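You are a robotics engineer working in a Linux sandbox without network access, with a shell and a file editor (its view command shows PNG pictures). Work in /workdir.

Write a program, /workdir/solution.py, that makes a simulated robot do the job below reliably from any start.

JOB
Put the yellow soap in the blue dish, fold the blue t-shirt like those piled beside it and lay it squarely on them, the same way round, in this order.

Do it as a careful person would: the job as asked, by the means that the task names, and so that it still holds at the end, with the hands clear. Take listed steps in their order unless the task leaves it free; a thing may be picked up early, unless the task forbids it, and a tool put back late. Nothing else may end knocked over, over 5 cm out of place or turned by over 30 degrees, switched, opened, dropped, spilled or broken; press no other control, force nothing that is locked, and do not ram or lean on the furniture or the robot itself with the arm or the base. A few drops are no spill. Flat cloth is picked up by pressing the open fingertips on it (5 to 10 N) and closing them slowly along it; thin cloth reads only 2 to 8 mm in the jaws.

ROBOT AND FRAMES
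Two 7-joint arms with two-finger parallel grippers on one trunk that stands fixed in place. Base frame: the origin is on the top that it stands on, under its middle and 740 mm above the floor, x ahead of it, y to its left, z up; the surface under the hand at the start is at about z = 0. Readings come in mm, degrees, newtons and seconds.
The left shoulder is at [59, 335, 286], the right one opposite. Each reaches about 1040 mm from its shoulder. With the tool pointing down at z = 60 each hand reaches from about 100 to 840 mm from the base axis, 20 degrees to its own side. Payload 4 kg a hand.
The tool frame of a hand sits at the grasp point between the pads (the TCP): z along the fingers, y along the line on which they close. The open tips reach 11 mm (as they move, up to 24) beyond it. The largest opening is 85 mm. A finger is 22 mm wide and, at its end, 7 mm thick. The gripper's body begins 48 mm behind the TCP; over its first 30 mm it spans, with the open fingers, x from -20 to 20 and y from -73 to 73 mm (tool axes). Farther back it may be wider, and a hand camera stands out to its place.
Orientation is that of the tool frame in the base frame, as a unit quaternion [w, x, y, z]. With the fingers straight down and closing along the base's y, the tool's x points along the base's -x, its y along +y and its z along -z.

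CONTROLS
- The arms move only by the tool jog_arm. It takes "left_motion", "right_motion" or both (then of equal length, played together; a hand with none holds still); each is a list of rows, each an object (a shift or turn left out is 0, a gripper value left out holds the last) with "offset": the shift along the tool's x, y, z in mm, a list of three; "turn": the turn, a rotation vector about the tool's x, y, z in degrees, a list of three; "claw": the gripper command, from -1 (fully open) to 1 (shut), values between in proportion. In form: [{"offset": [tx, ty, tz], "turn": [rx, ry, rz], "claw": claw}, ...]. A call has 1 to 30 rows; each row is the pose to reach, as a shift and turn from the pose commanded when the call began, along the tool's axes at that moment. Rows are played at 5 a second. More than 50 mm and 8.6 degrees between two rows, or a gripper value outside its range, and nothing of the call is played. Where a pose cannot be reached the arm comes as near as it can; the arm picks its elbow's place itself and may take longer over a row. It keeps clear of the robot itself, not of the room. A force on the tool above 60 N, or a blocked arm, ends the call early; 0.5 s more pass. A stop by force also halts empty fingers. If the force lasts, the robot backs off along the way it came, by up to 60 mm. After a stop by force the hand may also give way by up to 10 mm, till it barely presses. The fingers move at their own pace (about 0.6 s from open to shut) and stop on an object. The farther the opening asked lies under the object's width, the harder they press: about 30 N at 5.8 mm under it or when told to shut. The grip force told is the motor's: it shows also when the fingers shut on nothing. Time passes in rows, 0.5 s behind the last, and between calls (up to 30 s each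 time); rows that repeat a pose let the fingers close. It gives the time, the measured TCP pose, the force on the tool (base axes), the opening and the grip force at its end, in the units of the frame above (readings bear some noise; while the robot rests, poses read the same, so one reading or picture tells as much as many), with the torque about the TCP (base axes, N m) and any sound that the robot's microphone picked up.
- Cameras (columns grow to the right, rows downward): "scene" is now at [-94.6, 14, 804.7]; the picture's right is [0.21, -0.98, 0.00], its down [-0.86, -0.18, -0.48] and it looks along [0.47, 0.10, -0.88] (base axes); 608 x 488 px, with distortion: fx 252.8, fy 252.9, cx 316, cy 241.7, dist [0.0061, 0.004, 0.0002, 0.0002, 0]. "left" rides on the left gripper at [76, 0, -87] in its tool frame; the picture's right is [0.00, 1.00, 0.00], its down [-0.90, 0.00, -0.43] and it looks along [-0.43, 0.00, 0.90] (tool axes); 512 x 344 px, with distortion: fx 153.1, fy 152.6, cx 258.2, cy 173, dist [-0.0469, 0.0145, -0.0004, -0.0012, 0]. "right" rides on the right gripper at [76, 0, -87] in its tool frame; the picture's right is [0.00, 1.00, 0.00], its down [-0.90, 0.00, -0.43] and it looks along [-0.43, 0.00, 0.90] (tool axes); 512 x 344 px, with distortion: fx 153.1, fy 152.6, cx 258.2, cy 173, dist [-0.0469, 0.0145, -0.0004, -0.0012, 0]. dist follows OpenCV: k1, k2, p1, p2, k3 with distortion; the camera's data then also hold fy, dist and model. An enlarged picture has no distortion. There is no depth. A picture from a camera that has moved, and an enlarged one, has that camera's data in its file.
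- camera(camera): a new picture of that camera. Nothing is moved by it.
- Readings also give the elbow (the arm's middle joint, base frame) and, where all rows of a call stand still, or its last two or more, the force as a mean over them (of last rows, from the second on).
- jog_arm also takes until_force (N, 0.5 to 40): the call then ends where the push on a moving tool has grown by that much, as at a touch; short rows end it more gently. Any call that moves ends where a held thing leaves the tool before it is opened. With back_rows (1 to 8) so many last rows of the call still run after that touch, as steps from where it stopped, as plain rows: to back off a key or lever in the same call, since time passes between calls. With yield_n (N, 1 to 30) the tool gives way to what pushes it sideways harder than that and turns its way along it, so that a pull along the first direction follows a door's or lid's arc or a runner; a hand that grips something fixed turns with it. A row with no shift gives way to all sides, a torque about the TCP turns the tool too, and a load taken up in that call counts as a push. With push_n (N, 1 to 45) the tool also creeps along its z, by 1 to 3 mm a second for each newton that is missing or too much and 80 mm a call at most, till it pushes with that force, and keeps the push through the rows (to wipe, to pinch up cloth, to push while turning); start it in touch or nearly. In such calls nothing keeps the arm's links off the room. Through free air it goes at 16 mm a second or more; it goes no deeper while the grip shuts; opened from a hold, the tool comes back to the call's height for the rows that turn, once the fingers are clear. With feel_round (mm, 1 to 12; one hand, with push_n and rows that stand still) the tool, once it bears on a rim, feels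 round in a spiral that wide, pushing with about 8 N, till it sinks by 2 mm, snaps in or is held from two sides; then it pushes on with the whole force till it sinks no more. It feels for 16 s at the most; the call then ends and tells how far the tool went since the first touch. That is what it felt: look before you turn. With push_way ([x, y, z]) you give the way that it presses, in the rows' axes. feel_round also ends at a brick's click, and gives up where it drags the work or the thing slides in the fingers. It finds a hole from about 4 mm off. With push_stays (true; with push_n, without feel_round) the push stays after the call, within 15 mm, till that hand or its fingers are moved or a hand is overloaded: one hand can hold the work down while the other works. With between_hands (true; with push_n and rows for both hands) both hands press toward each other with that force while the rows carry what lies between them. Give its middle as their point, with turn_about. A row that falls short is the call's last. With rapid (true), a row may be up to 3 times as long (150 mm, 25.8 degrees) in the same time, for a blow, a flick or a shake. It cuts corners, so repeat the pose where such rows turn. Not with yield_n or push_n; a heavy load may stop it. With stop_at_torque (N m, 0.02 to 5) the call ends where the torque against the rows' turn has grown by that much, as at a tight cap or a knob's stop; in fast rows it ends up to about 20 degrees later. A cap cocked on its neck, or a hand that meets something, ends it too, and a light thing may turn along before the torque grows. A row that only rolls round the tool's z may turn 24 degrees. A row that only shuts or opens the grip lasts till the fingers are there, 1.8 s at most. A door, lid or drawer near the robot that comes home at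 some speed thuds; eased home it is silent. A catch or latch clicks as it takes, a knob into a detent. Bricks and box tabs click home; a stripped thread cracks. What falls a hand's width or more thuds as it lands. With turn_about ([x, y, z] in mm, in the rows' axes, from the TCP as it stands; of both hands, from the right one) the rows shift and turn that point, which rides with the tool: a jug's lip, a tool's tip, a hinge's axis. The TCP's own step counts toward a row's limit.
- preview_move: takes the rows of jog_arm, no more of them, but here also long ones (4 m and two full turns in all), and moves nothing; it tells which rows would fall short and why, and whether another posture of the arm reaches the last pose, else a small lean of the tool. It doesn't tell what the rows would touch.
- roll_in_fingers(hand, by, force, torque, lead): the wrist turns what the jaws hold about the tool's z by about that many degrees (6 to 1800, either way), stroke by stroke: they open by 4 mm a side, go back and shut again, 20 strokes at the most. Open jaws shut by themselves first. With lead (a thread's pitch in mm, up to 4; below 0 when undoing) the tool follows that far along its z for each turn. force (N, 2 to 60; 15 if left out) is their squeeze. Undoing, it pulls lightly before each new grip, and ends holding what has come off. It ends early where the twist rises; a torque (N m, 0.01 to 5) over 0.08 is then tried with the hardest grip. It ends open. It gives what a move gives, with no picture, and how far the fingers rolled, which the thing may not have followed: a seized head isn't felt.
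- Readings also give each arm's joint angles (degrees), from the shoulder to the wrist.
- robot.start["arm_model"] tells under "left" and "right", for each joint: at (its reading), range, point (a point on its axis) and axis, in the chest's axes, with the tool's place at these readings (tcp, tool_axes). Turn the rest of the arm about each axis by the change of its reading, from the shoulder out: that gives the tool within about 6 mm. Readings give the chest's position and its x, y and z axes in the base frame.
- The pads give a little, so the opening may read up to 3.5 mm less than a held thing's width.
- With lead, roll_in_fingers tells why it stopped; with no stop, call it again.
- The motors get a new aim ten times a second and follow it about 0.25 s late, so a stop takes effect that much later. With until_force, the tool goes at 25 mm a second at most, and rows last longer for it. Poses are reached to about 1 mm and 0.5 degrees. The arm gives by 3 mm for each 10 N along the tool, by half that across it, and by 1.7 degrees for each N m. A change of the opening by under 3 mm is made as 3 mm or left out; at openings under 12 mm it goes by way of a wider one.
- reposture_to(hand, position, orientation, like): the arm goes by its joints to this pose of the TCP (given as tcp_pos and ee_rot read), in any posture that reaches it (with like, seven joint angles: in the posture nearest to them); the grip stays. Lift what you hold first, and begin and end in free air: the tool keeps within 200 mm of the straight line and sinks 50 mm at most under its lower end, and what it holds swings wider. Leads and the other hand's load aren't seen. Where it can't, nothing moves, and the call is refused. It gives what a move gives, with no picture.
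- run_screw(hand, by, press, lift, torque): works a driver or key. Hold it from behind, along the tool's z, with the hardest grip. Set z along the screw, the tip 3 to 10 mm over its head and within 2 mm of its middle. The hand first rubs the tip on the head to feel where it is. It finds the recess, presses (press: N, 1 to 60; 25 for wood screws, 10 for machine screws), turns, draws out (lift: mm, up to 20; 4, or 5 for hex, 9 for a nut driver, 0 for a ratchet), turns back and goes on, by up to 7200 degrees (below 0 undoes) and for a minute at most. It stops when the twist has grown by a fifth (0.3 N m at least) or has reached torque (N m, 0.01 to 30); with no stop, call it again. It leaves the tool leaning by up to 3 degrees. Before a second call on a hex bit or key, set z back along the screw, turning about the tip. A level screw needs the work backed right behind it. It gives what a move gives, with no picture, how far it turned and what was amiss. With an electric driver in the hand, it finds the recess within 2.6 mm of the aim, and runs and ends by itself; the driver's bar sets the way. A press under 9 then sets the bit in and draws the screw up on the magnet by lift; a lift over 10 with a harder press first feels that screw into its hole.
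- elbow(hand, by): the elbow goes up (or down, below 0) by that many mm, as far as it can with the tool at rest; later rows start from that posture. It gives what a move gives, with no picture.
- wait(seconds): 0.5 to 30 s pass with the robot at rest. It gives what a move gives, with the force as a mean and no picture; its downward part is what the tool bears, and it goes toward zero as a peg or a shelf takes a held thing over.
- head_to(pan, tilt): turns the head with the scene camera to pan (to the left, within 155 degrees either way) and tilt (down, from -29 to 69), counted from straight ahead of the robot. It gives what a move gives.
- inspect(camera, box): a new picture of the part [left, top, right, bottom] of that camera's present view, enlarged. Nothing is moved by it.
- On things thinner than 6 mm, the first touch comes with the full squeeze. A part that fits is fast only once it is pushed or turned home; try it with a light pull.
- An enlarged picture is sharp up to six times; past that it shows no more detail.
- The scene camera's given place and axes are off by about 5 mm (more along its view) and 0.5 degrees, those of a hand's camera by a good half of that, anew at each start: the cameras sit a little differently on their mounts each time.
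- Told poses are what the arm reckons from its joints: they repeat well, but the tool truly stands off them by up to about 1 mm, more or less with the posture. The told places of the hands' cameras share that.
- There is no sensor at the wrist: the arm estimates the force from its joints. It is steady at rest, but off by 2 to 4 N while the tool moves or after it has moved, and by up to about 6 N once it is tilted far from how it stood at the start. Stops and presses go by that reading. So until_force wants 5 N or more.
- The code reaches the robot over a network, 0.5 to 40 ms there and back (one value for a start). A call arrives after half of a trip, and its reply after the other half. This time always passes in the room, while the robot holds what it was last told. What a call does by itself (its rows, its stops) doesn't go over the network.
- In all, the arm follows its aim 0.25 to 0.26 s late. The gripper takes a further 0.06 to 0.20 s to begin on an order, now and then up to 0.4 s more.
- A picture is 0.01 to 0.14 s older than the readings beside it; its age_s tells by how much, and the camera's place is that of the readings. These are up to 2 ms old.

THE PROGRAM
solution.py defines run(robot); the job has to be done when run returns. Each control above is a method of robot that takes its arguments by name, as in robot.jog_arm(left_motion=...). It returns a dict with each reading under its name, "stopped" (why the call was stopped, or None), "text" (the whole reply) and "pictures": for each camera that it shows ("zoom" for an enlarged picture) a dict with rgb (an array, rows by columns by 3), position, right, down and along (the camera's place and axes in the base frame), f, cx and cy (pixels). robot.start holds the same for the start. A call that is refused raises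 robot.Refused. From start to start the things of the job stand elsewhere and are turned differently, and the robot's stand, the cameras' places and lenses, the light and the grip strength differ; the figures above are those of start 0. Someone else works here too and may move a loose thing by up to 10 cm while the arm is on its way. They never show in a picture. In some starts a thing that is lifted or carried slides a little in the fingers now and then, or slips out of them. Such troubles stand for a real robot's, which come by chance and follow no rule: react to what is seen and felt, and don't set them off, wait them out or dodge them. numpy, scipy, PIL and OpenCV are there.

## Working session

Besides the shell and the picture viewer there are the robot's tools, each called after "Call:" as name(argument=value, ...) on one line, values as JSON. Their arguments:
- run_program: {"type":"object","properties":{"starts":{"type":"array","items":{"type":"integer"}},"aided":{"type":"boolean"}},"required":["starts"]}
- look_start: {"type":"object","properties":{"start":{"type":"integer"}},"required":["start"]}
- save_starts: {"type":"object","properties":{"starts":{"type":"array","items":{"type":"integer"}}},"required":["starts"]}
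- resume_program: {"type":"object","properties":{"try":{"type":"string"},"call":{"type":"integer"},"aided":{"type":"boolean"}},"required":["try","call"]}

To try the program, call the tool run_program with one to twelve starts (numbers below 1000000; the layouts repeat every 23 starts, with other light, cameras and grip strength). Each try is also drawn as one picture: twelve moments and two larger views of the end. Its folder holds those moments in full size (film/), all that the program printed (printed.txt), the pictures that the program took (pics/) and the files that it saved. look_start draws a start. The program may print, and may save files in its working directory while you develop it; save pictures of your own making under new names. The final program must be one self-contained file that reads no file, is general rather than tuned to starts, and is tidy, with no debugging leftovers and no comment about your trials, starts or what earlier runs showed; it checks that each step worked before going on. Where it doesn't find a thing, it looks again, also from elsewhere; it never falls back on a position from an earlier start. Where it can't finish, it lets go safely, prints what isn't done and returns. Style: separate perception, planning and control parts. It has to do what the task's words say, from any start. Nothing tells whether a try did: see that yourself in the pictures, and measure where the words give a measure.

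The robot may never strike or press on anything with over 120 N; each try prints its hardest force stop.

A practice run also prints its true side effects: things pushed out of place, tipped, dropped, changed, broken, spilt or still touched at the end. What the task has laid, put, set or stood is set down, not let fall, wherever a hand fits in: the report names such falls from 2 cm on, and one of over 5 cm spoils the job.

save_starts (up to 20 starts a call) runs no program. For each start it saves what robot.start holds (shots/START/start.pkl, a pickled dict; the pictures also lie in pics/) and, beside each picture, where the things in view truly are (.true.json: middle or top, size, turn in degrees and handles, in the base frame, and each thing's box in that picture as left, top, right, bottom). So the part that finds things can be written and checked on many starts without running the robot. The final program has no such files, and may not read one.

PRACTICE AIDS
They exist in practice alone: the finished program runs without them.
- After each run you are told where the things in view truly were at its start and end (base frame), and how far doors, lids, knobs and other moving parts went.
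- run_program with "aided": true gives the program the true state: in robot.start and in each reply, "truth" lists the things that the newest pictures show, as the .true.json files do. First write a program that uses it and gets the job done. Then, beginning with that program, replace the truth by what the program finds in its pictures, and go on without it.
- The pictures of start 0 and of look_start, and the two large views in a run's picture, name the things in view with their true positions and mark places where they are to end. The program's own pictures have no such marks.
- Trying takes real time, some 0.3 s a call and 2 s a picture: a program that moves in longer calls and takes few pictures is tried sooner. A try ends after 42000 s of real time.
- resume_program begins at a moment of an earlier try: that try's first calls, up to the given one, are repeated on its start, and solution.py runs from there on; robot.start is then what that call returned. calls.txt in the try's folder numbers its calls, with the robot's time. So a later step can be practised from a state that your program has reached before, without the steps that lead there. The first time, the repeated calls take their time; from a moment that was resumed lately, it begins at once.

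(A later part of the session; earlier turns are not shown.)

```bash
cd /workdir/dev; cat lib0.py kin.py fold0.py
```

```text
import math, time, pickle
import numpy as np, cv2
from scipy.spatial.transform import Rotation as Rot, Slerp

def down(yaw=0.0, tilt=0.0, toward=0.0):
    """fingers down, turned by yaw about z, then tips leaned by tilt toward the azimuth `toward`"""
    R = Rot.from_euler('z', yaw, degrees=True) * Rot.from_quat([0, 1, 0, 0])
    a = math.radians(toward)
    ax = np.array([math.sin(a), -math.cos(a), 0.0])
    return Rot.from_rotvec(ax * math.radians(tilt)) * R

def claw(w):
    return float(np.clip(1 - 2 * w / 85.0, -1, 1))

class Bot:
    def __init__(s, robot):
        s.r = robot; s.last = robot.start; s.n = 0
    def pos(s, h): return np.array(s.last[h + '_tcp_pos'], float)
    def rot(s, h):
        w, x, y, z = s.last[h + '_ee_rot']; return Rot.from_quat([x, y, z, w])
    def width(s, h): return s.last[h + '_grip_width']
    def force(s, h): return np.array(s.last[h + '_wrist_force'], float)
    def keep(s, rep):
        if 'left_tcp_pos' in rep: s.last = rep
        return rep
    def rows(s, h, poses):
        p0, R0 = s.pos(h), s.rot(h); out = []
        for p, R, c in poses:
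            row = {'offset': [float(v) for v in R0.inv().apply(np.array(p, float) - p0)],
                   'turn': [float(v) for v in (R0.inv() * R).as_rotvec(degrees=True)]}
            if c is not None: row['claw'] = float(c)
            out.append(row)
        return out
    def play(s, paths, **kw):
        n = len(next(iter(paths.values())))
        k = math.ceil(n / 30); per = math.ceil(n / k)
        for i in range(0, n, per):
            rep = s.keep(s.r.jog_arm(**{h + '_motion': s.rows(h, P[i:i + per]) for h, P in paths.items()}, **kw))
            if rep['stopped']:
                print('STOPPED', rep['stopped']); break
        return rep
    def go(s, step=40.0, turn=7.5, hold=0, kw={}, **targets):
        """targets: hand -> list of (pos, rot or None, claw or None) waypoints (same number for both)"""
        targets = {h: (t if isinstance(t, list) else [t]) for h, t in targets.items()}
        cur = {h: (s.pos(h), s.rot(h)) for h in targets}
        paths = {h: [] for h in targets}
        for i in range(len(next(iter(targets.values())))):
            n = 1; seg = {}
            for h, T in targets.items():
                p, R, c = (list(T[i]) + [None, None])[:3]
                p = cur[h][0] if p is None else np.array(p, float); R = cur[h][1] if R is None else R
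                seg[h] = (p, R, c)
                n = max(n, math.ceil(np.linalg.norm(p - cur[h][0]) / step), math.ceil(math.degrees((cur[h][1].inv() * R).magnitude()) / turn))
            for h, (p, R, c) in seg.items():
                p0, R0 = cur[h]; rv = (R0.inv() * R).as_rotvec()
                for k in range(1, n + 1):
                    paths[h].append((p0 + (p - p0) * k / n, R0 * Rot.from_rotvec(rv * k / n), c))
                cur[h] = (p, R)
        for h in paths: paths[h] += [paths[h][-1]] * hold
        return s.play(paths, **kw)
    def show(s, tag=''):
        L = s.last
        print(f"[{tag}] t={L['clock']}", *[f"{h[0].upper()} p={L[h+'_tcp_pos']} F={L[h+'_wrist_force']} w={L[h+'_grip_width']} g={L[h+'_finger_force']}" for h in ('left', 'right')])
    def joints(s):
        print('   J', s.last['left_joint angles'], s.last['right_joint angles'])
    def pic(s, cam, name=None):
        rep = s.r.camera(camera=cam); p = rep['pictures'][cam]
        if name: pickle.dump({'pic': p, 'truth': rep.get('truth')}, open(name + '.pkl', 'wb'))
        return p
    def zoom(s, cam, box, name=None):
        rep = s.r.inspect(camera=cam, box=box); p = rep['pictures']['zoom']
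        if name: pickle.dump({'pic': p, 'truth': rep.get('truth')}, open(name + '.pkl', 'wb'))
        return p

def pinch(b, hands, w0, n=8, push=7, settle=5):
    paths = {h: [(b.pos(h), b.rot(h), claw(w0))] * settle + [(b.pos(h), b.rot(h), claw(w0 * (1 - k / n))) for k in range(1, n + 1)] + [(b.pos(h), b.rot(h), 1)] * 2 for h in hands}
    return b.play(paths, push_n=push)

def _rotm(ax, a):
    x, y, z = ax; c, s = math.cos(a), math.sin(a); C = 1 - c
    return np.array([[c + x*x*C, x*y*C - z*s, x*z*C + y*s], [y*x*C + z*s, c + y*y*C, y*z*C - x*s], [z*x*C - y*s, z*y*C + x*s, c + z*z*C]])

class Arm:
    def __init__(s, start, hand):
        m = start['arm_model'][hand]
        A = np.array(start['chest axes'], float).T; o = np.array(start['chest position'], float)
        s.at = np.array(m['at']); s.rng = np.array(m['range'])
        s.pt = np.array(m['point']) @ A.T + o; s.ax = np.array(m['axis']) @ A.T
        s.ax /= np.linalg.norm(s.ax, axis=1)[:, None]
        s.tcp = A @ np.array(m['tcp']) + o; s.R = A @ np.array(m['tool_axes']).T
    def fk(s, q):
        R = np.eye(3); t = np.zeros(3); P = []; A = []
        for p, a, d in zip(s.pt, s.ax, np.radians(q - s.at)):
            P.append(R @ p + t); A.append(R @ a)
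            M = _rotm(a, d); t = t + R @ (p - M @ p); R = R @ M
        return R @ s.tcp + t, R @ s.R, np.array(P), np.array(A)
    def step(s, q, p, R, W=np.ones(7), it=8):
        q = np.array(q, float)
        for _ in range(it):
            x, X, P, A = s.fk(q)
            e = np.r_[(p - x) / 300, Rot.from_matrix(R @ X.T).as_rotvec()]
            if np.abs(e).max() < 2e-4: break
            J = np.vstack([np.cross(A, x - P).T / 300, A.T]) * W
            dq = W * (J.T @ np.linalg.solve(J @ J.T + 1e-4 * np.eye(6), e))
            q += np.degrees(dq * min(1, 0.3 / np.abs(dq).max()))
        return q, np.abs(e).max()
    def follow(s, q, p, R, W=np.ones(7)):
        x, X, _, _ = s.fk(q); rv = Rot.from_matrix(R @ X.T).as_rotvec(); n = 30
        for k in range(1, n + 1):
            q, e = s.step(q, x + (p - x) * k / n, Rot.from_rotvec(rv * k / n).as_matrix() @ X, W)
        return q
    def posture(s, p, R, swivel):
        """joint angles for the pose with the elbow swung outward from straight up by `swivel` degrees"""
        sg = s.ax[0][2] * -1.0
        S = s.pt[0] * [1, 1, 0] + [0, 0, s.pt[1][2]]
        a, b, c = 420.8, 314.3, 309.6
        d = p - R[:, 2] * c - S; L = np.linalg.norm(d); d = d / L; L = min(max(L, 200), a + b - 1)
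        up = np.array([0, 0, 1.0]) - d * d[2]; up /= np.linalg.norm(up)
        out = np.cross(up, d) * sg; t = math.radians(swivel)
        k = (a * a - b * b + L * L) / (2 * L)
        u = (d * k + (up * math.cos(t) + out * math.sin(t)) * math.sqrt(a * a - k * k)) / a
        f = (d * L - u * a) / b
        y = np.cross(u, f); y /= np.linalg.norm(y)
        def zyz(M, m=1):
            return np.array([math.atan2(m*M[1, 2], m*M[0, 2]), m*math.acos(np.clip(M[2, 2], -1, 1)), math.atan2(m*M[2, 1], -m*M[2, 0])])
        q1, q2, q3 = zyz(np.c_[np.cross(y, u), y, u], 1 if u @ d * 0 + u[:2] @ d[:2] > -0.25 else -1)
        M = np.c_[np.cross(y, f), y, f].T @ R @ np.diag([-1.0, -1, 1])
        q5, q6, q7 = zyz(M)
        if abs(q5) > 2.0: q5, q6, q7 = zyz(M, -1)
        q = np.degrees([-sg * q1, q2, sg * q3, math.acos(np.clip(u @ f, -1, 1)), sg * q5, q6, sg * q7])
        return s.step(q, p, R)
    def balls(s, q):
        x, X, P, _ = s.fk(q)
        t = np.linspace(0, 1, 9)[:, None]
        pts = np.vstack([P[1] * [1, 1, 0] + t[::2] * [0, 0, P[1][2]], P[1] + t[1:] * (P[3] - P[1]), P[3] + t[1:-1] * (P[5] - P[3]),
                         P[5] + t[::2] * (x - X[:, 2] * 110 - P[5]), x + np.array([[0, 25, -65], [0, -25, -65], [76, 0, -95], [55, 0, -155], [0, 0, 0]]) @ X.T])
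        return pts
RADII = np.array([50.] * 5 + [46] * 8 + [42] * 7 + [44] * 5 + [40, 40, 32, 36, 22])
FLIP = Rot.from_euler('z', 180, degrees=True)

def plan(arms, paths, now=None, flips=(0, 1), swivels=(-30, -10, 10, 30, 50)):
    """paths: hand -> list of (p, Rot); gives hand -> (flip, first joint angles), and the least room in mm"""
    cands = {}
    for h, path in paths.items():
        A = arms[h]; C = []
        for flip in (flips[h] if isinstance(flips, dict) else flips):
            P = [(np.array(p, float), (R * FLIP if flip else R).as_matrix()) for p, R in path]
            for sw in swivels:
                q, e = A.posture(*P[0], sw); Q = []; room = 1e9
                for p, R in P:
                    q, e = A.step(q, p, R); Q.append(q)
                    lim = np.minimum(q - A.rng[:, 0], A.rng[:, 1] - q)
                    room = min(room, (lim * [2, 3, 2, 8, 2, 3, 2]).min(), 1e9 if e < 3e-3 else -100)
                    if room < -40: break
                if room < -40: continue
                B = np.array([A.balls(q) for q in Q])
                pole = np.hypot(B[..., 0] + 30, B[..., 1]) - RADII - 40
                own = np.linalg.norm(B[:, :5, None] - B[:, None, 20:], axis=-1) - RADII[:5, None] - RADII[20:]
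                room = min(room, pole.min(), own.min(), (B[:, 5:25, 2] - RADII[5:25]).min())
                C.append((room, flip, sw, Q, B))
        cands[h] = C
    hs = list(paths); best = None
    for a in cands[hs[0]]:
        for b in (cands[hs[1]] if len(hs) > 1 else [None]):
            room = a[0]; pen = abs(a[2] - 10) * .1
            if b is not None:
                gap = (np.linalg.norm(a[4][:, :, None] - b[4][:, None], axis=-1) - RADII[:, None] - RADII).min()
                room = min(room, b[0], gap); pen += abs(b[2] - 10) * .1
            if now: pen += sum(np.abs(c[3][0] - now[h]).max() * .05 for h, c in zip(hs, (a, b)))
            score = min(room, 60) - pen
            if best is None or score > best[0]: best = (score, room, dict(zip(hs, (a, b))))
    if best is None: return None, -999
    return {h: (c[1], c[3][0], c[2], c[3]) for h, c in best[2].items()}, best[1]

def quat(R):
    x, y, z, w = R.as_quat(); return [float(w), float(x), float(y), float(z)]
def tips(w):
    """how far the finger tips reach beyond the TCP at this opening"""
    return 24.3 - 13.3 * (w / 85.0) ** 2.2

T0 = time.time()
class Frame:
    def __init__(s, o, yaw):
        s.o = np.array([o[0], o[1], 0.0]); s.yaw = yaw; s.R = Rot.from_euler('z', yaw, degrees=True)
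    def __call__(s, u, v, z=0.0): return s.o + s.R.apply([u, v, z])
def truth(rep, name): return [t for t in rep['truth'] if t['name'] == name][0]
def shirt_frame(rep):
    t = truth(rep, 'blue t-shirt'); c = np.array(t['own_corners']); n = np.array(t['neck']); d = (c[0] + c[1]) / 2 - n
    return Frame(n, math.degrees(math.atan2(d[1], d[0])))
def tag(b, t):
    b.show(f'{t} real={time.time()-T0:.0f}')
    x = [l for l in b.last['text'].split('\n') if 'reach' in l or 'short' in l]
    if x: print('   !!', x)
def settle_to(b, robot, arms, paths, **kw):
    t = time.process_time()
    P, room = plan(arms, paths, {h: np.array(b.last[h + '_joint angles']) for h in paths}, **kw)
    print('plan room', round(room), {h: (v[0], v[2], np.round(v[1]).tolist()) for h, v in P.items()}, round(time.process_time() - t, 2))
    todo = list(paths)
    for k in range(4):
        if not todo: break
        h = todo.pop(0); p, R = paths[h][0]; R = R * FLIP if P[h][0] else R
        try:
            b.keep(robot.reposture_to(hand=h, position=[float(v) for v in p], orientation=quat(R), like=[float(v) for v in P[h][1]]))
            tag(b, 'reposture ' + h); b.joints()
        except robot.Refused as e:
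            print('refused', h, e); todo.append(h)
    return {h: (FLIP if P[h][0] else Rot.identity()) for h in paths}

def at_tip(tip, R, w):
    return np.array(tip, float) - R.apply([0, 0, tips(w)])

def edge_pinch(b, hands, w0, shift, push=7):
    """shift: hand -> vector that the TCP moves while the fingers close"""
    ws = [w0, w0] + list(np.linspace(w0, 13, max(2, int((w0 - 13) / 6) + 1)))[1:] + [0, 0]
    paths = {h: [(b.pos(h) + np.array(shift[h]) * (1 - w / w0), b.rot(h), claw(w)) for w in ws] for h in hands}
    return b.play(paths, push_n=push)

def side_fold(b, robot, arms, F, sg, V, drag):
    """sg=+1: left side"""
    near, cross = ('left', 'right') if sg > 0 else ('right', 'left')
    w0, inset = V['w0'], V['inset']      # inset: inner finger's distance from the edge
    half = V.get('half', 105)
    out = {near: F.R.apply([0, sg, 0]), cross: F.R.apply([0.45, sg * .893, 0])}
    edge = {near: F(483 - V.get('hem_in', 20), sg * 182), cross: F(96 + .893 * V.get('sl_in', 30), sg * (277 - .45 * V.get('sl_in', 30)))}
    vdir = F.R.apply([0, sg, 0]); toward = F.yaw + sg * 90
    yaw = {near: F.yaw, cross: F.yaw - sg * 26.7}
    first, path, shift = {}, {}, {}
    for h in (near, cross):
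        inner = edge[h] - out[h] * inset
        mid = inner + out[h] * w0 / 2
        R0 = down(yaw[h], V.get('tilt0', 0), toward + 180)
        shift[h] = -out[h] * w0 / 2 * V.get('fix', 1)
        g = mid + shift[h]
        r = (inner - F.o) @ vdir - half
        first[h] = [(at_tip(mid + [0, 0, 70], R0, w0), R0), (at_tip(mid + [0, 0, 5 + w0 / 2 * math.sin(math.radians(V.get('tilt0', 0)))], R0, w0), R0)]
        way = [(g + [0, 0, 10], R0), (g + drag + [0, 0, 10], R0)]
        base = inner + drag - vdir * r
        for t in np.linspace(0, 1, 7)[1:]:
            a = t * math.pi
            k = 1 / (abs(math.cos(a)) ** V['norm'] + abs(math.sin(a)) ** V['norm']) ** (1 / V['norm'])
            R = down(yaw[h] + (F.yaw + sg * 26.7 * (h == cross) * V.get('mirror', 1) - yaw[h]) * t, V['tilt'][h == cross] * t - V.get('tilt0', 0) * (1 - t), toward)
            way.append((base + vdir * r * k * math.cos(a) + [0, 0, 8 + r * k * math.sin(a) * V.get('high', .9)], R))
        path[h] = [(at_tip(p, R, 0), R) for p, R in way]
    fl = settle_to(b, robot, arms, {h: first[h] + path[h] for h in (near, cross)})
    b.go(**{h: [(first[h][1][0], first[h][1][1] * fl[h], claw(w0))] for h in fl}, step=25); tag(b, 'down')
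    edge_pinch(b, list(fl), w0, shift); tag(b, 'pinched')
    for h in fl: b.zoom(h, [196, 130, 320, 230]) if V.get('pics') else None
    b.go(**{h: [(p, R * fl[h], 1) for p, R in path[h][:5]] for h in fl}, step=30); tag(b, 'top')
    b.zoom('scene', BOX(robot))
    b.go(**{h: [(p, R * fl[h], 1) for p, R in path[h][5:]] for h in fl}, step=30); tag(b, 'landed'); b.joints()
    wipe = V.get('wipe', 0); wo = 40
    P = {h: b.pos(h) for h in fl}
    b.go(**{h: [(P[h] - vdir * 10, None, claw(20)), (P[h] - vdir * 20, None, claw(wo)), (P[h] - vdir * (20 + wipe), None, claw(wo)), (P[h] - vdir * (25 + wipe) + [0, 0, 80], None, claw(wo))] for h in fl}, step=25); tag(b, 'released')
    return Frame(F.o + drag, F.yaw)

def BOX(robot, c=(320, 0, 0), half=330):
    p = robot.start['pictures']['scene'] if 'scene' in robot.start['pictures'] else None
    if p is None: return [240, 170, 440, 330]
    d = np.array(c) - p['position']; z = d @ p['along']; x = p['cx'] + p['f'] * (d @ p['right']) / z; y = p['cy'] + p['f'] * (d @ p['down']) / z
    r = half * p['f'] / z
    return [int(x - r), int(y - r * .8), int(x + r), int(y + r * .9)]
def park(b):
    via = {h: np.array([max(b.pos(h)[0], 300), b.pos(h)[1] + s * 60, 160]) for h, s in (('left', 1), ('right', -1))}
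    if abs(via['left'][0] - via['right'][0]) > 100: via = {h: b.pos(h) + [20, s * 60, 40] for h, s in (('left', 1), ('right', -1))}
    b.go(left=[(via['left'], None, -1), ([380, 420, 200], None, -1)], right=[(via['right'], None, -1), ([380, -420, 200], None, -1)], step=49); tag(b, 'parked')
def which(robot):
    """practice only: the index of this start among the saved ones"""
    for s in range(20):
        if np.allclose(pickle.load(open(f'/workdir/shots/{s}/start.pkl', 'rb'))['left_tcp_pos'], robot.start['left_tcp_pos'], atol=1): return s
```

```bash
cd /workdir/dev; cat fold1.py e5.py; cat fake.py; cat ortho.py vm.py top.py
```

```text
import builtins
_LOG = open('log.txt', 'w', buffering=1)
def print(*a): builtins.print(*a, file=_LOG)

def yaw_of(d): return math.degrees(math.atan2(d[1], d[0]))
def unit(d): return np.array([d[0], d[1], 0.]) / math.hypot(d[0], d[1])
Z = np.array([0, 0, 1.])
def pinch2(b, hands, w0, shift, push=7, dw=4):
    ws = [w0, w0] + list(np.linspace(w0, 13, max(2, int((w0 - 13) / dw) + 1)))[1:] + [0, 0, 0]
    n = len(ws)
    paths = {h: [(b.pos(h) + np.array(shift[h]) * (k + 1) / n, b.rot(h), claw(w)) for k, w in enumerate(ws)] for h in hands}
    return b.play(paths, push_n=push)

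def fold(b, robot, arms, grips, line, across, V, drag, name, thick=3, land=12):
    """grips: hand -> (edge point, outward direction); line: point on the crease; across: unit vector from crease to the flap"""
    w0, inset = V['w0'], V['inset']
    first, path, shift = {}, {}, {}
    for h, (edge, out) in grips.items():
        edge = np.array([edge[0], edge[1], 0.])
        inner = edge - out * inset; mid = inner + out * w0 / 2
        y0 = yaw_of(out) - 90; y1 = y0 + 2 * ((yaw_of(across) - yaw_of(out) + 180) % 360 - 180)
        R0 = down(y0); shift[h] = -out * V.get('shift', 4); g = mid + shift[h]
        r = (inner - line) @ across
        first[h] = [(at_tip(mid + Z * 70, R0, w0), R0), (at_tip(mid + Z * (thick + 2), R0, w0), R0)]
        way = [(g + Z * (thick + 7), R0), (g + drag + Z * (thick + 7), R0)]
        base = inner + drag - across * r
        for t in np.linspace(0, 1, 7)[1:]:
            a = t * math.pi; k = 1 / (abs(math.cos(a)) ** V['norm'] + abs(math.sin(a)) ** V['norm']) ** (1 / V['norm'])
            way.append((base + across * r * k * math.cos(a) + Z * (land + r * k * math.sin(a) * V.get('high', .9)), down(y0 + (y1 - y0) * t)))
        path[h] = [(at_tip(p, R, 0), R) for p, R in way]
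    wipe = V['wipe']
    fl = settle_to(b, robot, arms, {h: first[h] + path[h] + [(path[h][-1][0] - across * (20 + wipe), path[h][-1][1])] for h in grips})
    b.go(**{h: [(first[h][1][0] + Z * 25, first[h][1][1] * fl[h], claw(w0)), (first[h][1][0], first[h][1][1] * fl[h], claw(w0))] for h in fl}, step=20); tag(b, name + ' down')
    pinch2(b, list(fl), w0, shift); tag(b, name + ' pinched')
    b.go(**{h: [(p, R * fl[h], 1) for p, R in path[h]] for h in fl}, step=V.get('speed', 35)); tag(b, name + ' landed'); b.joints()
    P = {h: b.pos(h) for h in fl}
    b.go(**{h: [(P[h] - across * 8, None, claw(20)), (P[h] - across * 16, None, claw(40)), (P[h] - across * (20 + wipe), None, claw(40)), (P[h] - across * (20 + wipe) + Z * 80, None, claw(40))] for h in fl}, step=25); tag(b, name + ' released')

def look(b, robot, name, box=None):
    rep = robot.inspect(camera='scene', box=box or BOX(robot)); t = truth(rep, 'blue t-shirt'); print(name, t)
    cv2.imwrite(f'v_{name}.png', rep['pictures']['zoom']['rgb'][:, :, ::-1]); pickle.dump(rep, open(f'v_{name}.pkl', 'wb'))
    return t
def shot(b, cam, name):
    p = b.pic(cam); cv2.imwrite(f'v_{name}.png', p['rgb'][:, :, ::-1]); pickle.dump({'pictures': {'zoom': p}}, open(f'v_{name}.pkl', 'wb'))

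def side(b, robot, arms, t, F, sg, V, drag, name):
    near, cross = ('left', 'right') if sg > 0 else ('right', 'left')
    c = np.array(t['own_corners'], float); hem, slv = (c[0], c[3]) if sg > 0 else (c[1], c[2])
    vd = F.R.apply([0, sg, 0]); ud = F.R.apply([1, 0, 0]); so = F.R.apply([.45, sg * .893, 0]); sa = F.R.apply([.893, -sg * .45, 0])
    fold(b, robot, arms, {near: (hem - ud * 20, vd), cross: (slv + sa * 30, so)}, F(0, sg * V['half']), vd, V, drag, name)
    park(b)
    return look(b, robot, name)

def three_folds(b, robot, arms, V, H):
    t = truth(robot.start, 'blue t-shirt'); F = shirt_frame(robot.start)
    sg = -1 if F.o[1] > 0 else 1
    t = side(b, robot, arms, t, F, sg, V, np.array([0, -F.o[1], 0.]), '1side')
    c = np.array(t['own_corners'], float); n = np.array(t['neck'])
    F = Frame(n, yaw_of(c[0 if sg < 0 else 1] - n) + sg * math.degrees(math.atan2(182, 483)))
    t = side(b, robot, arms, t, F, -sg, V, np.zeros(3), '2side')
    c = np.array(t['corners'], float); n = np.array(t['neck']); far = c[np.argsort(-c[:, 0])[:2]]; far = far[np.argsort(-far[:, 1])]
    mid = far.mean(0); ud = unit(mid - n); vd = np.cross(Z, ud); L = (mid - n) @ ud
    print('strip', L, far)
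    fold(b, robot, arms, {'left': (far[0] - vd * H['side_in'], ud), 'right': (far[1] + vd * H['side_in'], ud)}, n + ud * (L + H['short']) / 2, ud, H, ud * 40, '3hem', thick=7, land=H.get('land', 24))
    park(b)
    return look(b, robot, '3hem'), ud

def carry(b, robot, arms, t, ud, C):
    c = np.array(t['corners'], float); n = np.array(t['neck']); far = c[np.argsort(-c[:, 0])[:2]]
    M = far.mean(0) * [1, 1, 0]; L = (M - n) @ ud + 18
    pile = truth(robot.start, 'folded red t-shirt'); pd = Rot.from_euler('z', pile['yaw'] - 90, degrees=True).apply([1, 0, 0]); pc = np.array(pile['centre']) * [1, 1, 0]; top = 41
    w0, inset = C['w0'], C['inset']; h = 'left'
    inner = M - ud * inset; mid = inner + ud * w0 / 2; y0 = yaw_of(ud) - 90; R0 = down(y0)
    y1 = yaw_of(pd) - 90 + 180; hang = L - inset; high = top + hang + 45
    end = pc + pd * (L / 2 - inset + C.get('beyond', 0)); tilt = C['tilt']; tw = yaw_of(pd) + 180
    a = inner - ud * hang * .6
    way = [(mid + Z * 70, R0), (mid + Z * 12, R0), (inner + Z * 30, R0), (inner - ud * hang * .3 + Z * hang * .55, R0), (a + Z * hang, R0), (a + Z * high, R0)]
    s0 = end - pd * (hang + C['over'])
    way += [(np.array([330, 200, high]), down(y0 + (y1 - y0) * .35)), (np.array([330, 430, high]), down(y0 + (y1 - y0) * .7)), (s0 + pd * 60 + Z * high, down(y1)), (s0 + Z * high, down(y1))]
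    lay = [(s0 + Z * (top + hang - C['over'] * .5), down(y1))]
    for k in np.linspace(0, 1, 5)[1:]:
        lay.append((s0 + (end - s0) * k + Z * (top + C.get('land', 15) * k + (hang - C['over'] * .5) * (1 - k ** C.get('pow', 1.2))), down(y1, tilt * k, tw)))
    way = [(at_tip(p, R, w0 if i < 2 else 0), R) for i, (p, R) in enumerate(way + lay)]
    b.go(right=([420, -200, 130], None, -1), step=50)
    fl = settle_to(b, robot, arms, {h: way})[h]
    b.go(left=[(way[1][0] + Z * 25, R0 * fl, claw(w0)), (way[1][0], R0 * fl, claw(w0))], step=20); tag(b, 'carry down')
    pinch2(b, [h], w0, {h: -ud * C.get('shift', 4)}, push=C.get('push', 8), dw=5); tag(b, 'carry pinched')
    shot(b, 'left', '4pinch')
    b.go(left=[(p, R * fl, 1) for p, R in way[2:6]], step=30); tag(b, 'lifted')
    shot(b, 'right', '5hang')
    b.go(left=[(p, R * fl, 1) for p, R in way[6:8]], step=40); tag(b, 'moved')
    look(b, robot, '6hang', BOX(robot, (330, 400, 200), 250))
    b.go(left=[(p, R * fl, 1) for p, R in way[8:10]], step=25, hold=2); tag(b, 'over'); b.joints()
    b.go(left=[(p, R * fl, 1) for p, R in way[10:]], step=25); tag(b, 'laid'); b.joints()
    P = b.pos(h)
    b.go(left=[(P + pd * 8, None, claw(25)), (P + pd * 16, None, claw(45)), (P + pd * (16 + C['wipe']), None, claw(45)), (P + pd * (30 + C['wipe']) + Z * 90, None, claw(45))], step=25); tag(b, 'released')
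    for name, p, R in (('7top', pc + pd * 90 + Z * 230, down(yaw_of(pd), 20, tw)), ('8low', pc + pd * 200 + Z * 110, down(yaw_of(pd), 55, tw))):
        if name == '7top': settle_to(b, robot, arms, {h: [(p, R)]}, flips=(0,))
        b.go(left=(p, R, -1), hold=2); shot(b, 'left', name)
    look(b, robot, '9end', BOX(robot, pc, 220))

def run(robot):
    b = Bot(robot); arms = {h: Arm(robot.start, h) for h in ('left', 'right')}
    s = which(robot); print('start', s, time.strftime('%H:%M:%S'))
    V = dict(w0=40, inset=28, norm=1.3, wipe=25, half=111)
    V.update([{}, dict(inset=22, w0=34), dict(shift=18)][s % 3])
    H = dict(w0=45, inset=30, norm=1.3, wipe=25, short=12, side_in=30)
    H.update([{}, dict(shift=18), dict(inset=38, w0=52), dict(side_in=42)][s % 4])
    C = dict(w0=55, inset=35, tilt=45, over=15, wipe=10)
    C.update([{}, dict(w0=80, inset=60), dict(w0=45, inset=25), dict(w0=70, inset=45, shift=25), dict(tilt=0, wipe=30), dict(w0=80, inset=60, over=50)][s // 2])
    print(V, H, C)
    t, ud = three_folds(b, robot, arms, V, H)
    carry(b, robot, arms, t, ud, C)
"""a stand-in robot without cloth, to check plans and code before a slow try"""
import sys, pickle, json, importlib.util, numpy as np
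from scipy.spatial.transform import Rotation as Rot
exec(open('/workdir/dev/lib0.py').read()); exec(open('/workdir/dev/kin.py').read())
class Fake:
    class Refused(Exception): pass
    def __init__(s, n):
        s.start = pickle.load(open(f'/workdir/shots/{n}/start.pkl', 'rb'))
        T = {}
        for c in ['scene', 'left', 'right']:
            for t in json.load(open(f'/workdir/shots/{n}/pics/000_{c}.true.json'))['things']: T[t['name']] = t
        s.start['truth'] = list(T.values())
        s.A = {h: Arm(s.start, h) for h in ('left', 'right')}; s.q = {h: s.A[h].at.copy() for h in s.A}; s.w = {h: 85. for h in s.A}; s.t = 0; s.note = ''
    def rep(s):
        d = dict(s.start); d['clock'] = round(s.t, 1); d['text'] = s.note; s.note = ''; d['stopped'] = None
        for h, A in s.A.items():
            x, X, _, _ = A.fk(s.q[h]); d[h + '_tcp_pos'] = np.round(x, 1).tolist(); d[h + '_ee_rot'] = quat(Rot.from_matrix(X)); d[h + '_joint angles'] = np.round(s.q[h], 1).tolist(); d[h + '_grip_width'] = round(max(s.w[h], 3.6), 1)
        d['pictures'] = dict(d['pictures'], zoom=d['pictures']['scene'])
        return d
    def jog_arm(s, left_motion=None, right_motion=None, **kw):
        M = {h: m for h, m in (('left', left_motion), ('right', right_motion)) if m}
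        X0 = {h: s.A[h].fk(s.q[h])[:2] for h in M}; n = len(next(iter(M.values()))); assert n <= 30 and all(len(m) == n for m in M.values())
        prev = {h: (np.zeros(3), Rot.identity()) for h in M}; gap = 1e9; lim = 1e9
        for i in range(n):
            for h, m in M.items():
                o = np.array(m[i]['offset']); r = Rot.from_rotvec(m[i]['turn'], degrees=True); k = 3 if kw.get('rapid') else 1
                assert np.linalg.norm(o - prev[h][0]) <= 50 * k and np.degrees((prev[h][1].inv() * r).magnitude()) <= 8.6 * k, (h, i, o, prev[h][0])
                prev[h] = (o, r)
                s.q[h], e = s.A[h].step(s.q[h], X0[h][0] + X0[h][1] @ o, X0[h][1] @ r.as_matrix())
                if e > 3e-3: s.note += f'short {h} row {i}; '
                lim = min(lim, np.minimum(s.q[h] - s.A[h].rng[:, 0], s.A[h].rng[:, 1] - s.q[h]).min())
                if 'claw' in m[i]: assert -1 <= m[i]['claw'] <= 1; s.w[h] = (1 - m[i]['claw']) * 42.5
            B = [s.A[h].balls(s.q[h]) for h in s.A]
            gap = min(gap, (np.linalg.norm(B[0][:, None] - B[1], axis=-1) - RADII[:, None] - RADII).min())
        if gap < 15 or lim < 3: s.note += f'short: gap {gap:.0f} limit {lim:.0f}'
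        s.t += n * .2 + .5
        return s.rep()
    def reposture_to(s, hand, position, orientation, like):
        w, x, y, z = orientation
        s.q[hand], _ = s.A[hand].step(np.array(like), np.array(position), Rot.from_quat([x, y, z, w]).as_matrix()); s.t += 2; return s.rep()
    def inspect(s, camera, box):
        s.k = getattr(s, 'k', 0) + 1 if 'k' in s.__dict__ else 1
        d = s.rep(); t = dict([t for t in d['truth'] if t['name'] == 'blue t-shirt'][0]); dy = -t['neck'][1]
        for k in ('own_corners', 'neck'): t[k] = (np.array(t[k]) + [0, dy, 0]).tolist()
        if s.k == 2: t['corners'] = [[80, 105, 0], [95, -105, 0], [567, -71, 0], [553, 139, 0]]
        if s.k >= 3: t['corners'] = [[120, 105, 0], [135, -105, 0], [367, -87, 0], [353, 123, 0]]; t['neck'] = [118, 3, 0]
        d['truth'] = [t]; return d
    def __getattr__(s, k): return lambda **kw: s.rep()
if __name__ == '__main__':
    for n in sys.argv[1:]:
        spec = importlib.util.spec_from_file_location('sol', '/workdir/solution.py'); m = importlib.util.module_from_spec(spec); spec.loader.exec_module(m)
        m.run(Fake(int(n)))
import json, sys, numpy as np, cv2
def load(png):
    p=json.load(open(png[:-4]+'.json')); p['rgb']=cv2.imread(png)[:,:,::-1].copy(); return p
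def project(p,P):
    d=np.asarray(P,float)-np.array(p['position'])
    z=d@np.array(p['along']); z=np.where(z<1,np.nan,z); x=d@np.array(p['right'])/z; y=d@np.array(p['down'])/z
    k=p.get('dist')
    if k is not None:
        r2=x*x+y*y; g=1+k[0]*r2+k[1]*r2**2+k[4]*r2**3
        x,y=x*g+2*k[2]*x*y+k[3]*(r2+2*x*x), y*g+k[2]*(r2+2*y*y)+2*k[3]*x*y
    return np.stack([p['cx']+p['f']*x,p['cy']+p.get('fy',p['f'])*y],-1)
def ortho(p,z=0,xr=(0,620),yr=(-320,720),s=1.0,grid=True):
    xs=np.arange(xr[1],xr[0],-1/s); ys=np.arange(yr[1],yr[0],-1/s)
    X,Y=np.meshgrid(xs,ys,indexing='ij')
    uv=np.nan_to_num(project(p,np.stack([X,Y,X*0+z],-1)),nan=-10).astype(np.float32)
    im=cv2.remap(p['rgb'],uv[...,0],uv[...,1],cv2.INTER_CUBIC)
    if grid:
        o=im.copy()
        for x in range(-1000,1000,50):
            r=int(round((xr[1]-x)*s)); c=int(round((yr[1]-x)*s))
            cv2.line(o,(0,r),(im.shape[1],r),(255,255,255),1); cv2.line(o,(c,0),(c,im.shape[0]),(255,255,255),1)
        im=cv2.addWeighted(im,.8,o,.2,0)
        for x in range(-1000,1000,100):
            r=int(round((xr[1]-x)*s)); c=int(round((yr[1]-x)*s))
            cv2.putText(im,str(x),(0,r),0,.35,(255,255,0)); cv2.putText(im,str(x),(c,im.shape[0]-3),0,.35,(255,255,0))
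    return im
if __name__=='__main__':
    z,x0,x1,y0,y1,s=map(float,sys.argv[1:7])
    ims=[ortho(load(f),z,(x0,x1),(y0,y1),s) for f in sys.argv[7:]]
    cv2.imwrite('/workdir/dev/m.png',np.hstack(ims)[:,:,::-1])
"""vm.py RUN cols width names starts... : montage of saved views"""
import sys, os
from PIL import Image, ImageDraw
run, cols, w, names = sys.argv[1], int(sys.argv[2]), int(sys.argv[3]), sys.argv[4].split(',')
ims = []
for s in sys.argv[5:]:
    for n in names:
        f = f'/workdir/runs/{run}_start{s}/v_{n}.png'
        i = Image.open(f).convert('RGB') if os.path.exists(f) else Image.new('RGB', (100, 60))
        i = i.resize((w, int(i.height * w / i.width)), Image.LANCZOS); ImageDraw.Draw(i).text((3, 3), f'{s} {n}', fill=(0, 255, 0)); ims.append(i)
H = max(i.height for i in ims)
M = Image.new('RGB', (w * min(cols, len(ims)), H * ((len(ims) + cols - 1) // cols)))
for k, i in enumerate(ims): M.paste(i, (w * (k % cols), H * (k // cols)))
M.save('/workdir/dev/m.png')
"""top.py RUN name starts: ortho views of the end, turned to the pile's frame, with the pile's rectangle"""
import sys, pickle, math; sys.path.insert(0,'/workdir/dev')
from ortho import *
run,name=sys.argv[1:3]; ims=[]
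for s in sys.argv[3:]:
    d=f'/workdir/runs/{run}_start{s}'
    p=pickle.load(open(f'{d}/v_{name}.pkl','rb'))['pictures']['zoom']
    T=pickle.load(open(f'{d}/v_9end.pkl','rb'))['truth']; t=[x for x in T if x['name']=='folded red t-shirt'][0]; b=[x for x in T if x['name']=='blue t-shirt'][0]
    a=math.radians(t['yaw']-90); u=np.array([math.cos(a),math.sin(a),0]); v=np.array([-u[1],u[0],0]); c=np.array(t['centre'])*[1,1,0]
    U,V=np.meshgrid(np.arange(160,-160,-1.),np.arange(150,-150,-1.),indexing='ij')
    uv=np.nan_to_num(project(p,c+U[...,None]*u+V[...,None]*v+[0,0,58]),nan=-9).astype(np.float32)
    im=cv2.remap(p['rgb'],uv[...,0],uv[...,1],cv2.INTER_CUBIC)
    cv2.rectangle(im,(150-107,160-122),(150+107,160+122),(0,255,0),1); cv2.putText(im,f"{s} top {b['top_z']}",(2,12),0,.45,(255,255,0))
    ims.append(im)
while len(ims)%6: ims.append(ims[0]*0)
cv2.imwrite('/workdir/dev/m.png',np.vstack([np.hstack(ims[i:i+6]) for i in range(0,len(ims),6)])[:,:,::-1])
```

```bash
cd /workdir/dev; python top.py 007 7top 2 3 6 8 10 11; cp m.png m1.png; python vm.py 007 6 300 3hem,5hang,8low 2 6 10 11; ls ../runs | head -40; cat ../runs/007_start2/log.txt | cut -c1-260
```

```text
002_start1
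003_start0
004_start0
005_start0
006_start0
006_start1
006_start2
006_start3
007_start0
007_start1
007_start10
007_start11
007_start2
007_start3
007_start4
007_start5
007_start6
007_start7
007_start8
007_start9
start 2 10:36:13
{'w0': 40, 'inset': 28, 'norm': 1.3, 'wipe': 25, 'half': 111, 'shift': 18} {'w0': 52, 'inset': 38, 'norm': 1.3, 'wipe': 25, 'short': 12, 'side_in': 30} {'w0': 80, 'inset': 60, 'tilt': 45, 'over': 15, 'wipe': 10}
plan room 34 {'right': (1, 50, [-3.0, 60.0, -61.0, 80.0, 53.0, 71.0, 121.0]), 'left': (0, 10, [65.0, 45.0, -14.0, 83.0, 12.0, 54.0, -113.0])} 0.2
[reposture right real=11] t=3.6 L p=[410.6, 604.6, 312.7] F=[-0.3, 0.3, -0.2] w=85.3 g=0.1 R p=[552.6, -87.4, 91.9] F=[-2.8, -0.4, 0.6] w=85.3 g=0.1
   J [-22.5, 19.3, 22.5, 83.0, -7.4, 79.1, -134.8] [-2.2, 59.3, -59.2, 80.0, 51.7, 69.8, 121.9]
[reposture left real=24] t=8.3 L p=[214.3, -191.3, 91.5] F=[0.6, -0.7, -2.1] w=85.3 g=0.0 R p=[552.6, -87.3, 91.9] F=[-2.7, -0.3, 0.7] w=85.3 g=0.1
   J [66.8, 44.8, -11.4, 82.4, 9.8, 54.0, -111.4] [-2.2, 59.3, -59.2, 80.0, 51.7, 69.8, 121.9]
[1side down real=44] t=9.8 L p=[215.3, -190.0, 26.6] F=[-0.5, -1.3, -0.9] w=40.9 g=0.0 R p=[552.3, -87.4, 26.6] F=[-1.7, -0.5, 1.0] w=39.7 g=0.1
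[1side pinched real=235] t=12.6 L p=[207.4, -177.4, 26.6] F=[1.8, -3.8, 6.5] w=4.3 g=7.8 R p=[552.6, -70.1, 26.3] F=[-2.6, -2.8, 7.2] w=4.1 g=9.5
[1side landed real=470] t=16.1 L p=[185.2, 24.3, 33.3] F=[0.3, -2.3, -1.0] w=4.1 g=7.5 R p=[544.0, -34.8, 32.7] F=[-1.4, -2.3, 3.0] w=4.1 g=9.1
   J [53.1, 34.8, -19.1, 127.2, 28.6, 22.5, -73.0] [5.2, 64.8, -55.1, 78.2, 54.8, 65.0, 116.5]
[1side released real=561] t=18.2 L p=[182.5, 69.0, 112.7] F=[-0.2, -1.2, -1.3] w=40.0 g=0.2 R p=[540.8, 9.6, 113.1] F=[-0.9, -0.2, -0.2] w=40.0 g=0.1
[parked real=571] t=21.8 L p=[379.5, 419.8, 201.2] F=[0.0, -2.4, -2.7] w=85.3 g=0.0 R p=[380.1, -418.8, 201.5] F=[-2.1, 0.4, 0.2] w=85.3 g=0.1
1side {'name': 'blue t-shirt', 'centre': [299.0, 53.0, 4.0], 'corners': [[153.0, 286.0, 2.0], [92.0, -89.0, 4.0], [566.0, -72.0, 5.0], [545.0, 223.0, 2.0]], 'top_z': 19.0, 'own_corners': [[545.0, 223.0, 2.0], [560.0, -11.0, 17.0], [179.0, 67.0, 10.0], [153.0, 
plan room 14 {'left': (0, 50, [-21.0, 56.0, -65.0, 96.0, 55.0, 66.0, 117.0]), 'right': (1, 10, [73.0, 53.0, -12.0, 66.0, 11.0, 63.0, -108.0])} 0.17
[reposture left real=588] t=26.8 L p=[525.4, 213.3, 91.9] F=[-0.2, -0.9, -2.3] w=85.3 g=0.0 R p=[380.0, -418.8, 201.5] F=[-2.2, 0.5, 0.2] w=85.3 g=0.1
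   J [-20.8, 55.5, -63.3, 95.4, 54.0, 65.1, 117.9] [-71.5, 38.6, -86.4, 114.0, 41.6, 69.3, 152.7]
[reposture right real=627] t=41.3 L p=[525.5, 213.4, 91.9] F=[-0.4, -1.0, -2.2] w=85.3 g=0.1 R p=[177.8, 266.7, 91.2] F=[0.2, -0.8, -0.1] w=85.3 g=0.1
   J [-20.7, 55.4, -63.3, 95.4, 54.0, 65.0, 117.9] [73.3, 52.5, -11.5, 65.6, 10.0, 63.0, -107.4]
[2side down real=641] t=42.8 L p=[526.2, 214.5, 26.7] F=[-0.3, -1.4, -1.6] w=40.3 g=0.1 R p=[177.1, 268.2, 28.1] F=[-1.7, -1.4, 1.1] w=40.3 g=0.1
[2side pinched real=756] t=45.5 L p=[528.0, 196.0, 26.3] F=[-0.6, 0.1, 4.7] w=4.3 g=8.9 R p=[171.5, 253.0, 26.3] F=[-1.3, 3.2, 5.6] w=4.9 g=6.4
[2side landed real=1043] t=48.9 L p=[533.0, 108.1, 33.6] F=[0.1, -0.8, -1.8] w=4.3 g=9.0 R p=[188.8, -2.5, 35.5] F=[-1.3, 0.0, 2.6] w=4.9 g=6.0
   J [-4.4, 62.2, -56.6, 88.3, 56.7, 61.9, 109.1] [53.2, 36.1, -20.6, 122.8, 27.6, 26.3, -64.1]
[2side released real=1210] t=51.1 L p=[537.0, 62.8, 113.2] F=[-0.9, -3.6, -1.1] w=39.7 g=0.0 R p=[191.7, -47.7, 114.7] F=[-1.2, -1.2, 0.4] w=40.0 g=0.1
[parked real=1224] t=54.5 L p=[379.7, 419.6, 200.0] F=[-0.3, -1.4, -1.4] w=85.3 g=0.0 R p=[380.1, -420.0, 199.7] F=[-3.0, -0.8, 1.1] w=85.3 g=0.2
2side {'name': 'blue t-shirt', 'centre': [302.0, 23.0, 6.0], 'corners': [[79.0, 106.0, 3.0], [91.0, -86.0, 5.0], [567.0, -70.0, 4.0], [551.0, 150.0, 13.0]], 'top_z': 23.0, 'own_corners': [[556.0, 92.0, 18.0], [560.0, -10.0, 18.0], [181.0, 67.0, 12.0], [185.0, 
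strip 480.936586256442 [[551. 150.  13.]
 [567. -70.   4.]]
plan room 10 {'left': (1, 10, [15.0, 43.0, -14.0, 87.0, 13.0, 52.0, 53.0]), 'right': (1, -10, [37.0, 47.0, 13.0, 76.0, -12.0, 57.0, -108.0])} 0.18
[reposture left real=1250] t=60.7 L p=[541.1, 119.8, 89.8] F=[0.1, -1.3, -2.0] w=85.3 g=0.1 R p=[380.1, -420.0, 199.7] F=[-3.0, -0.7, 1.1] w=85.3 g=0.0
   J [14.2, 43.4, -15.7, 86.7, 13.7, 51.8, 51.9] [-22.5, 11.6, -8.5, 115.5, 3.0, 53.1, 43.6]
[reposture right real=1281] t=69.0 L p=[541.2, 119.8, 90.0] F=[0.0, -1.3, -1.8] w=85.3 g=0.0 R p=[553.1, -41.3, 89.4] F=[-1.7, -0.3, 1.2] w=85.3 g=0.0
   J [14.2, 43.4, -15.7, 86.7, 13.7, 51.8, 51.9] [37.6, 47.5, 13.9, 76.5, -12.3, 57.5, -107.7]
[3hem down real=1322] t=70.3 L p=[540.6, 118.4, 28.8] F=[-0.1, -1.0, -1.7] w=52.5 g=0.1 R p=[553.9, -40.5, 29.4] F=[-1.2, -0.5, 1.4] w=52.5 g=0.0
[3hem pinched real=1998] t=80.2 L p=[537.5, 117.2, 28.0] F=[-1.3, -1.8, 6.9] w=5.2 g=7.3 R p=[549.7, -39.1, 28.1] F=[-1.4, -0.2, 7.0] w=7.2 g=11.2
[3hem landed real=2265] t=85.2 L p=[163.5, 96.5, 44.5] F=[-1.6, -1.6, -1.1] w=4.9 g=6.6 R p=[172.1, -65.3, 44.2] F=[0.5, 0.1, 2.7] w=7.2 g=11.0
   J [56.9, 27.6, -11.7, 140.7, 24.1, 13.5, -4.6] [73.4, 28.5, 8.2, 135.3, -12.5, 17.2, -141.0]
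[3hem released real=2385] t=88.0 L p=[119.9, 92.9, 123.3] F=[0.2, -0.9, -1.4] w=40.0 g=0.0 R p=[127.4, -67.9, 124.6] F=[-1.8, -2.2, 0.7] w=40.0 g=0.0
[parked real=2398] t=91.6 L p=[380.3, 419.7, 199.8] F=[-0.6, -2.7, -0.6] w=85.3 g=0.0 R p=[380.0, -419.8, 199.8] F=[-0.7, -1.0, 0.0] w=85.3 g=0.0
3hem {'name': 'blue t-shirt', 'centre': [246.0, 21.0, 11.0], 'corners': [[109.0, 117.0, 12.0], [128.0, -95.0, 10.0], [362.0, -69.0, 18.0], [340.0, 135.0, 16.0]], 'top_z': 34.0, 'own_corners': [[115.0, 68.0, 5.0], [121.0, -45.0, 6.0], [228.0, 70.0, 9.0], [232.0
plan room 91 {'left': (1, 10, [35.0, 33.0, -18.0, 112.0, 16.0, 37.0, 23.0])} 0.12
[reposture left real=2423] t=98.9 L p=[331.5, 31.1, 82.9] F=[-0.5, -1.7, -1.5] w=85.3 g=0.1 R p=[418.6, -201.5, 129.8] F=[-1.9, -0.5, 0.5] w=85.3 g=0.1
   J [34.7, 32.9, -18.2, 111.9, 16.3, 37.9, 23.4] [43.2, 25.6, 31.6, 114.6, -18.1, 44.8, -87.8]
[carry down real=2455] t=100.2 L p=[330.9, 32.3, 24.1] F=[0.0, -1.2, -0.1] w=80.0 g=0.1 R p=[418.6, -201.5, 129.8] F=[-1.9, -0.6, 0.5] w=85.3 g=0.1
[carry pinched real=2887] t=104.5 L p=[327.5, 30.2, 31.3] F=[-0.5, -2.3, 7.7] w=10.4 g=30.4 R p=[418.6, -201.5, 129.9] F=[-1.9, -0.7, 0.6] w=85.3 g=0.1
[lifted real=3191] t=107.5 L p=[182.8, 21.4, 285.4] F=[0.9, -2.1, -3.2] w=9.9 g=28.6 R p=[418.6, -201.5, 129.8] F=[-1.9, -0.7, 0.6] w=85.3 g=0.1
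[moved real=3625] t=111.4 L p=[331.0, 429.1, 290.0] F=[-0.6, -2.0, -3.1] w=9.3 g=27.1 R p=[418.6, -201.4, 129.9] F=[-2.0, -0.8, 0.6] w=85.3 g=0.0
6hang {'name': 'blue t-shirt', 'centre': [335.0, 425.0, 197.0], 'corners': [[235.0, 425.0, 267.0], [305.0, 358.0, 95.0], [420.0, 413.0, 100.0], [359.0, 513.0, 240.0]], 'top_z': 297.0, 'own_corners': [[305.0, 399.0, 65.0], [374.0, 416.0, 69.0], [303.0, 427.0, 1
[over real=3849] t=114.5 L p=[134.6, 572.7, 289.2] F=[-0.5, -2.0, -2.5] w=9.3 g=26.9 R p=[418.6, -201.5, 129.8] F=[-1.9, -0.8, 0.4] w=85.3 g=0.0
   J [-21.4, -9.7, 44.6, 116.3, 7.2, 71.2, -13.1] [43.2, 25.6, 31.6, 114.6, -18.1, 44.8, -87.8]
[laid real=4070] t=118.1 L p=[341.7, 523.3, 74.3] F=[1.1, -2.0, -0.6] w=8.7 g=25.9 R p=[418.6, -201.5, 129.9] F=[-1.9, -0.7, 0.6] w=85.3 g=0.0
   J [1.5, 54.3, 28.8, 93.4, 3.4, 73.7, -53.8] [43.2, 25.5, 31.6, 114.6, -18.1, 44.8, -87.8]
[released real=4157] t=120.2 L p=[380.1, 513.9, 164.3] F=[2.2, -1.6, -2.7] w=44.7 g=0.0 R p=[418.6, -201.6, 129.8] F=[-1.8, -0.7, 0.6] w=85.3 g=0.1
plan room 71 {'left': (0, -10, [-6.0, 22.0, 23.0, 99.0, 5.0, 76.0, -139.0])} 0.01
[reposture left real=4176] t=125.3 L p=[353.5, 518.8, 229.8] F=[0.2, -0.5, -2.4] w=44.7 g=0.0 R p=[418.6, -201.5, 129.8] F=[-1.8, -0.7, 0.6] w=85.3 g=0.1
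   J [-6.1, 22.2, 23.1, 98.7, 4.7, 75.5, -139.1] [43.2, 25.6, 31.6, 114.6, -18.1, 44.8, -87.8]
9end {'name': 'blue t-shirt', 'centre': [275.0, 547.0, 59.0], 'corners': [[140.0, 513.0, 51.0], [335.0, 423.0, 62.0], [388.0, 619.0, 65.0], [176.0, 652.0, 63.0]], 'top_z': 91.0, 'own_corners': [[140.0, 513.0, 51.0], [174.0, 610.0, 54.0], [248.0, 513.0, 82.0], 
```

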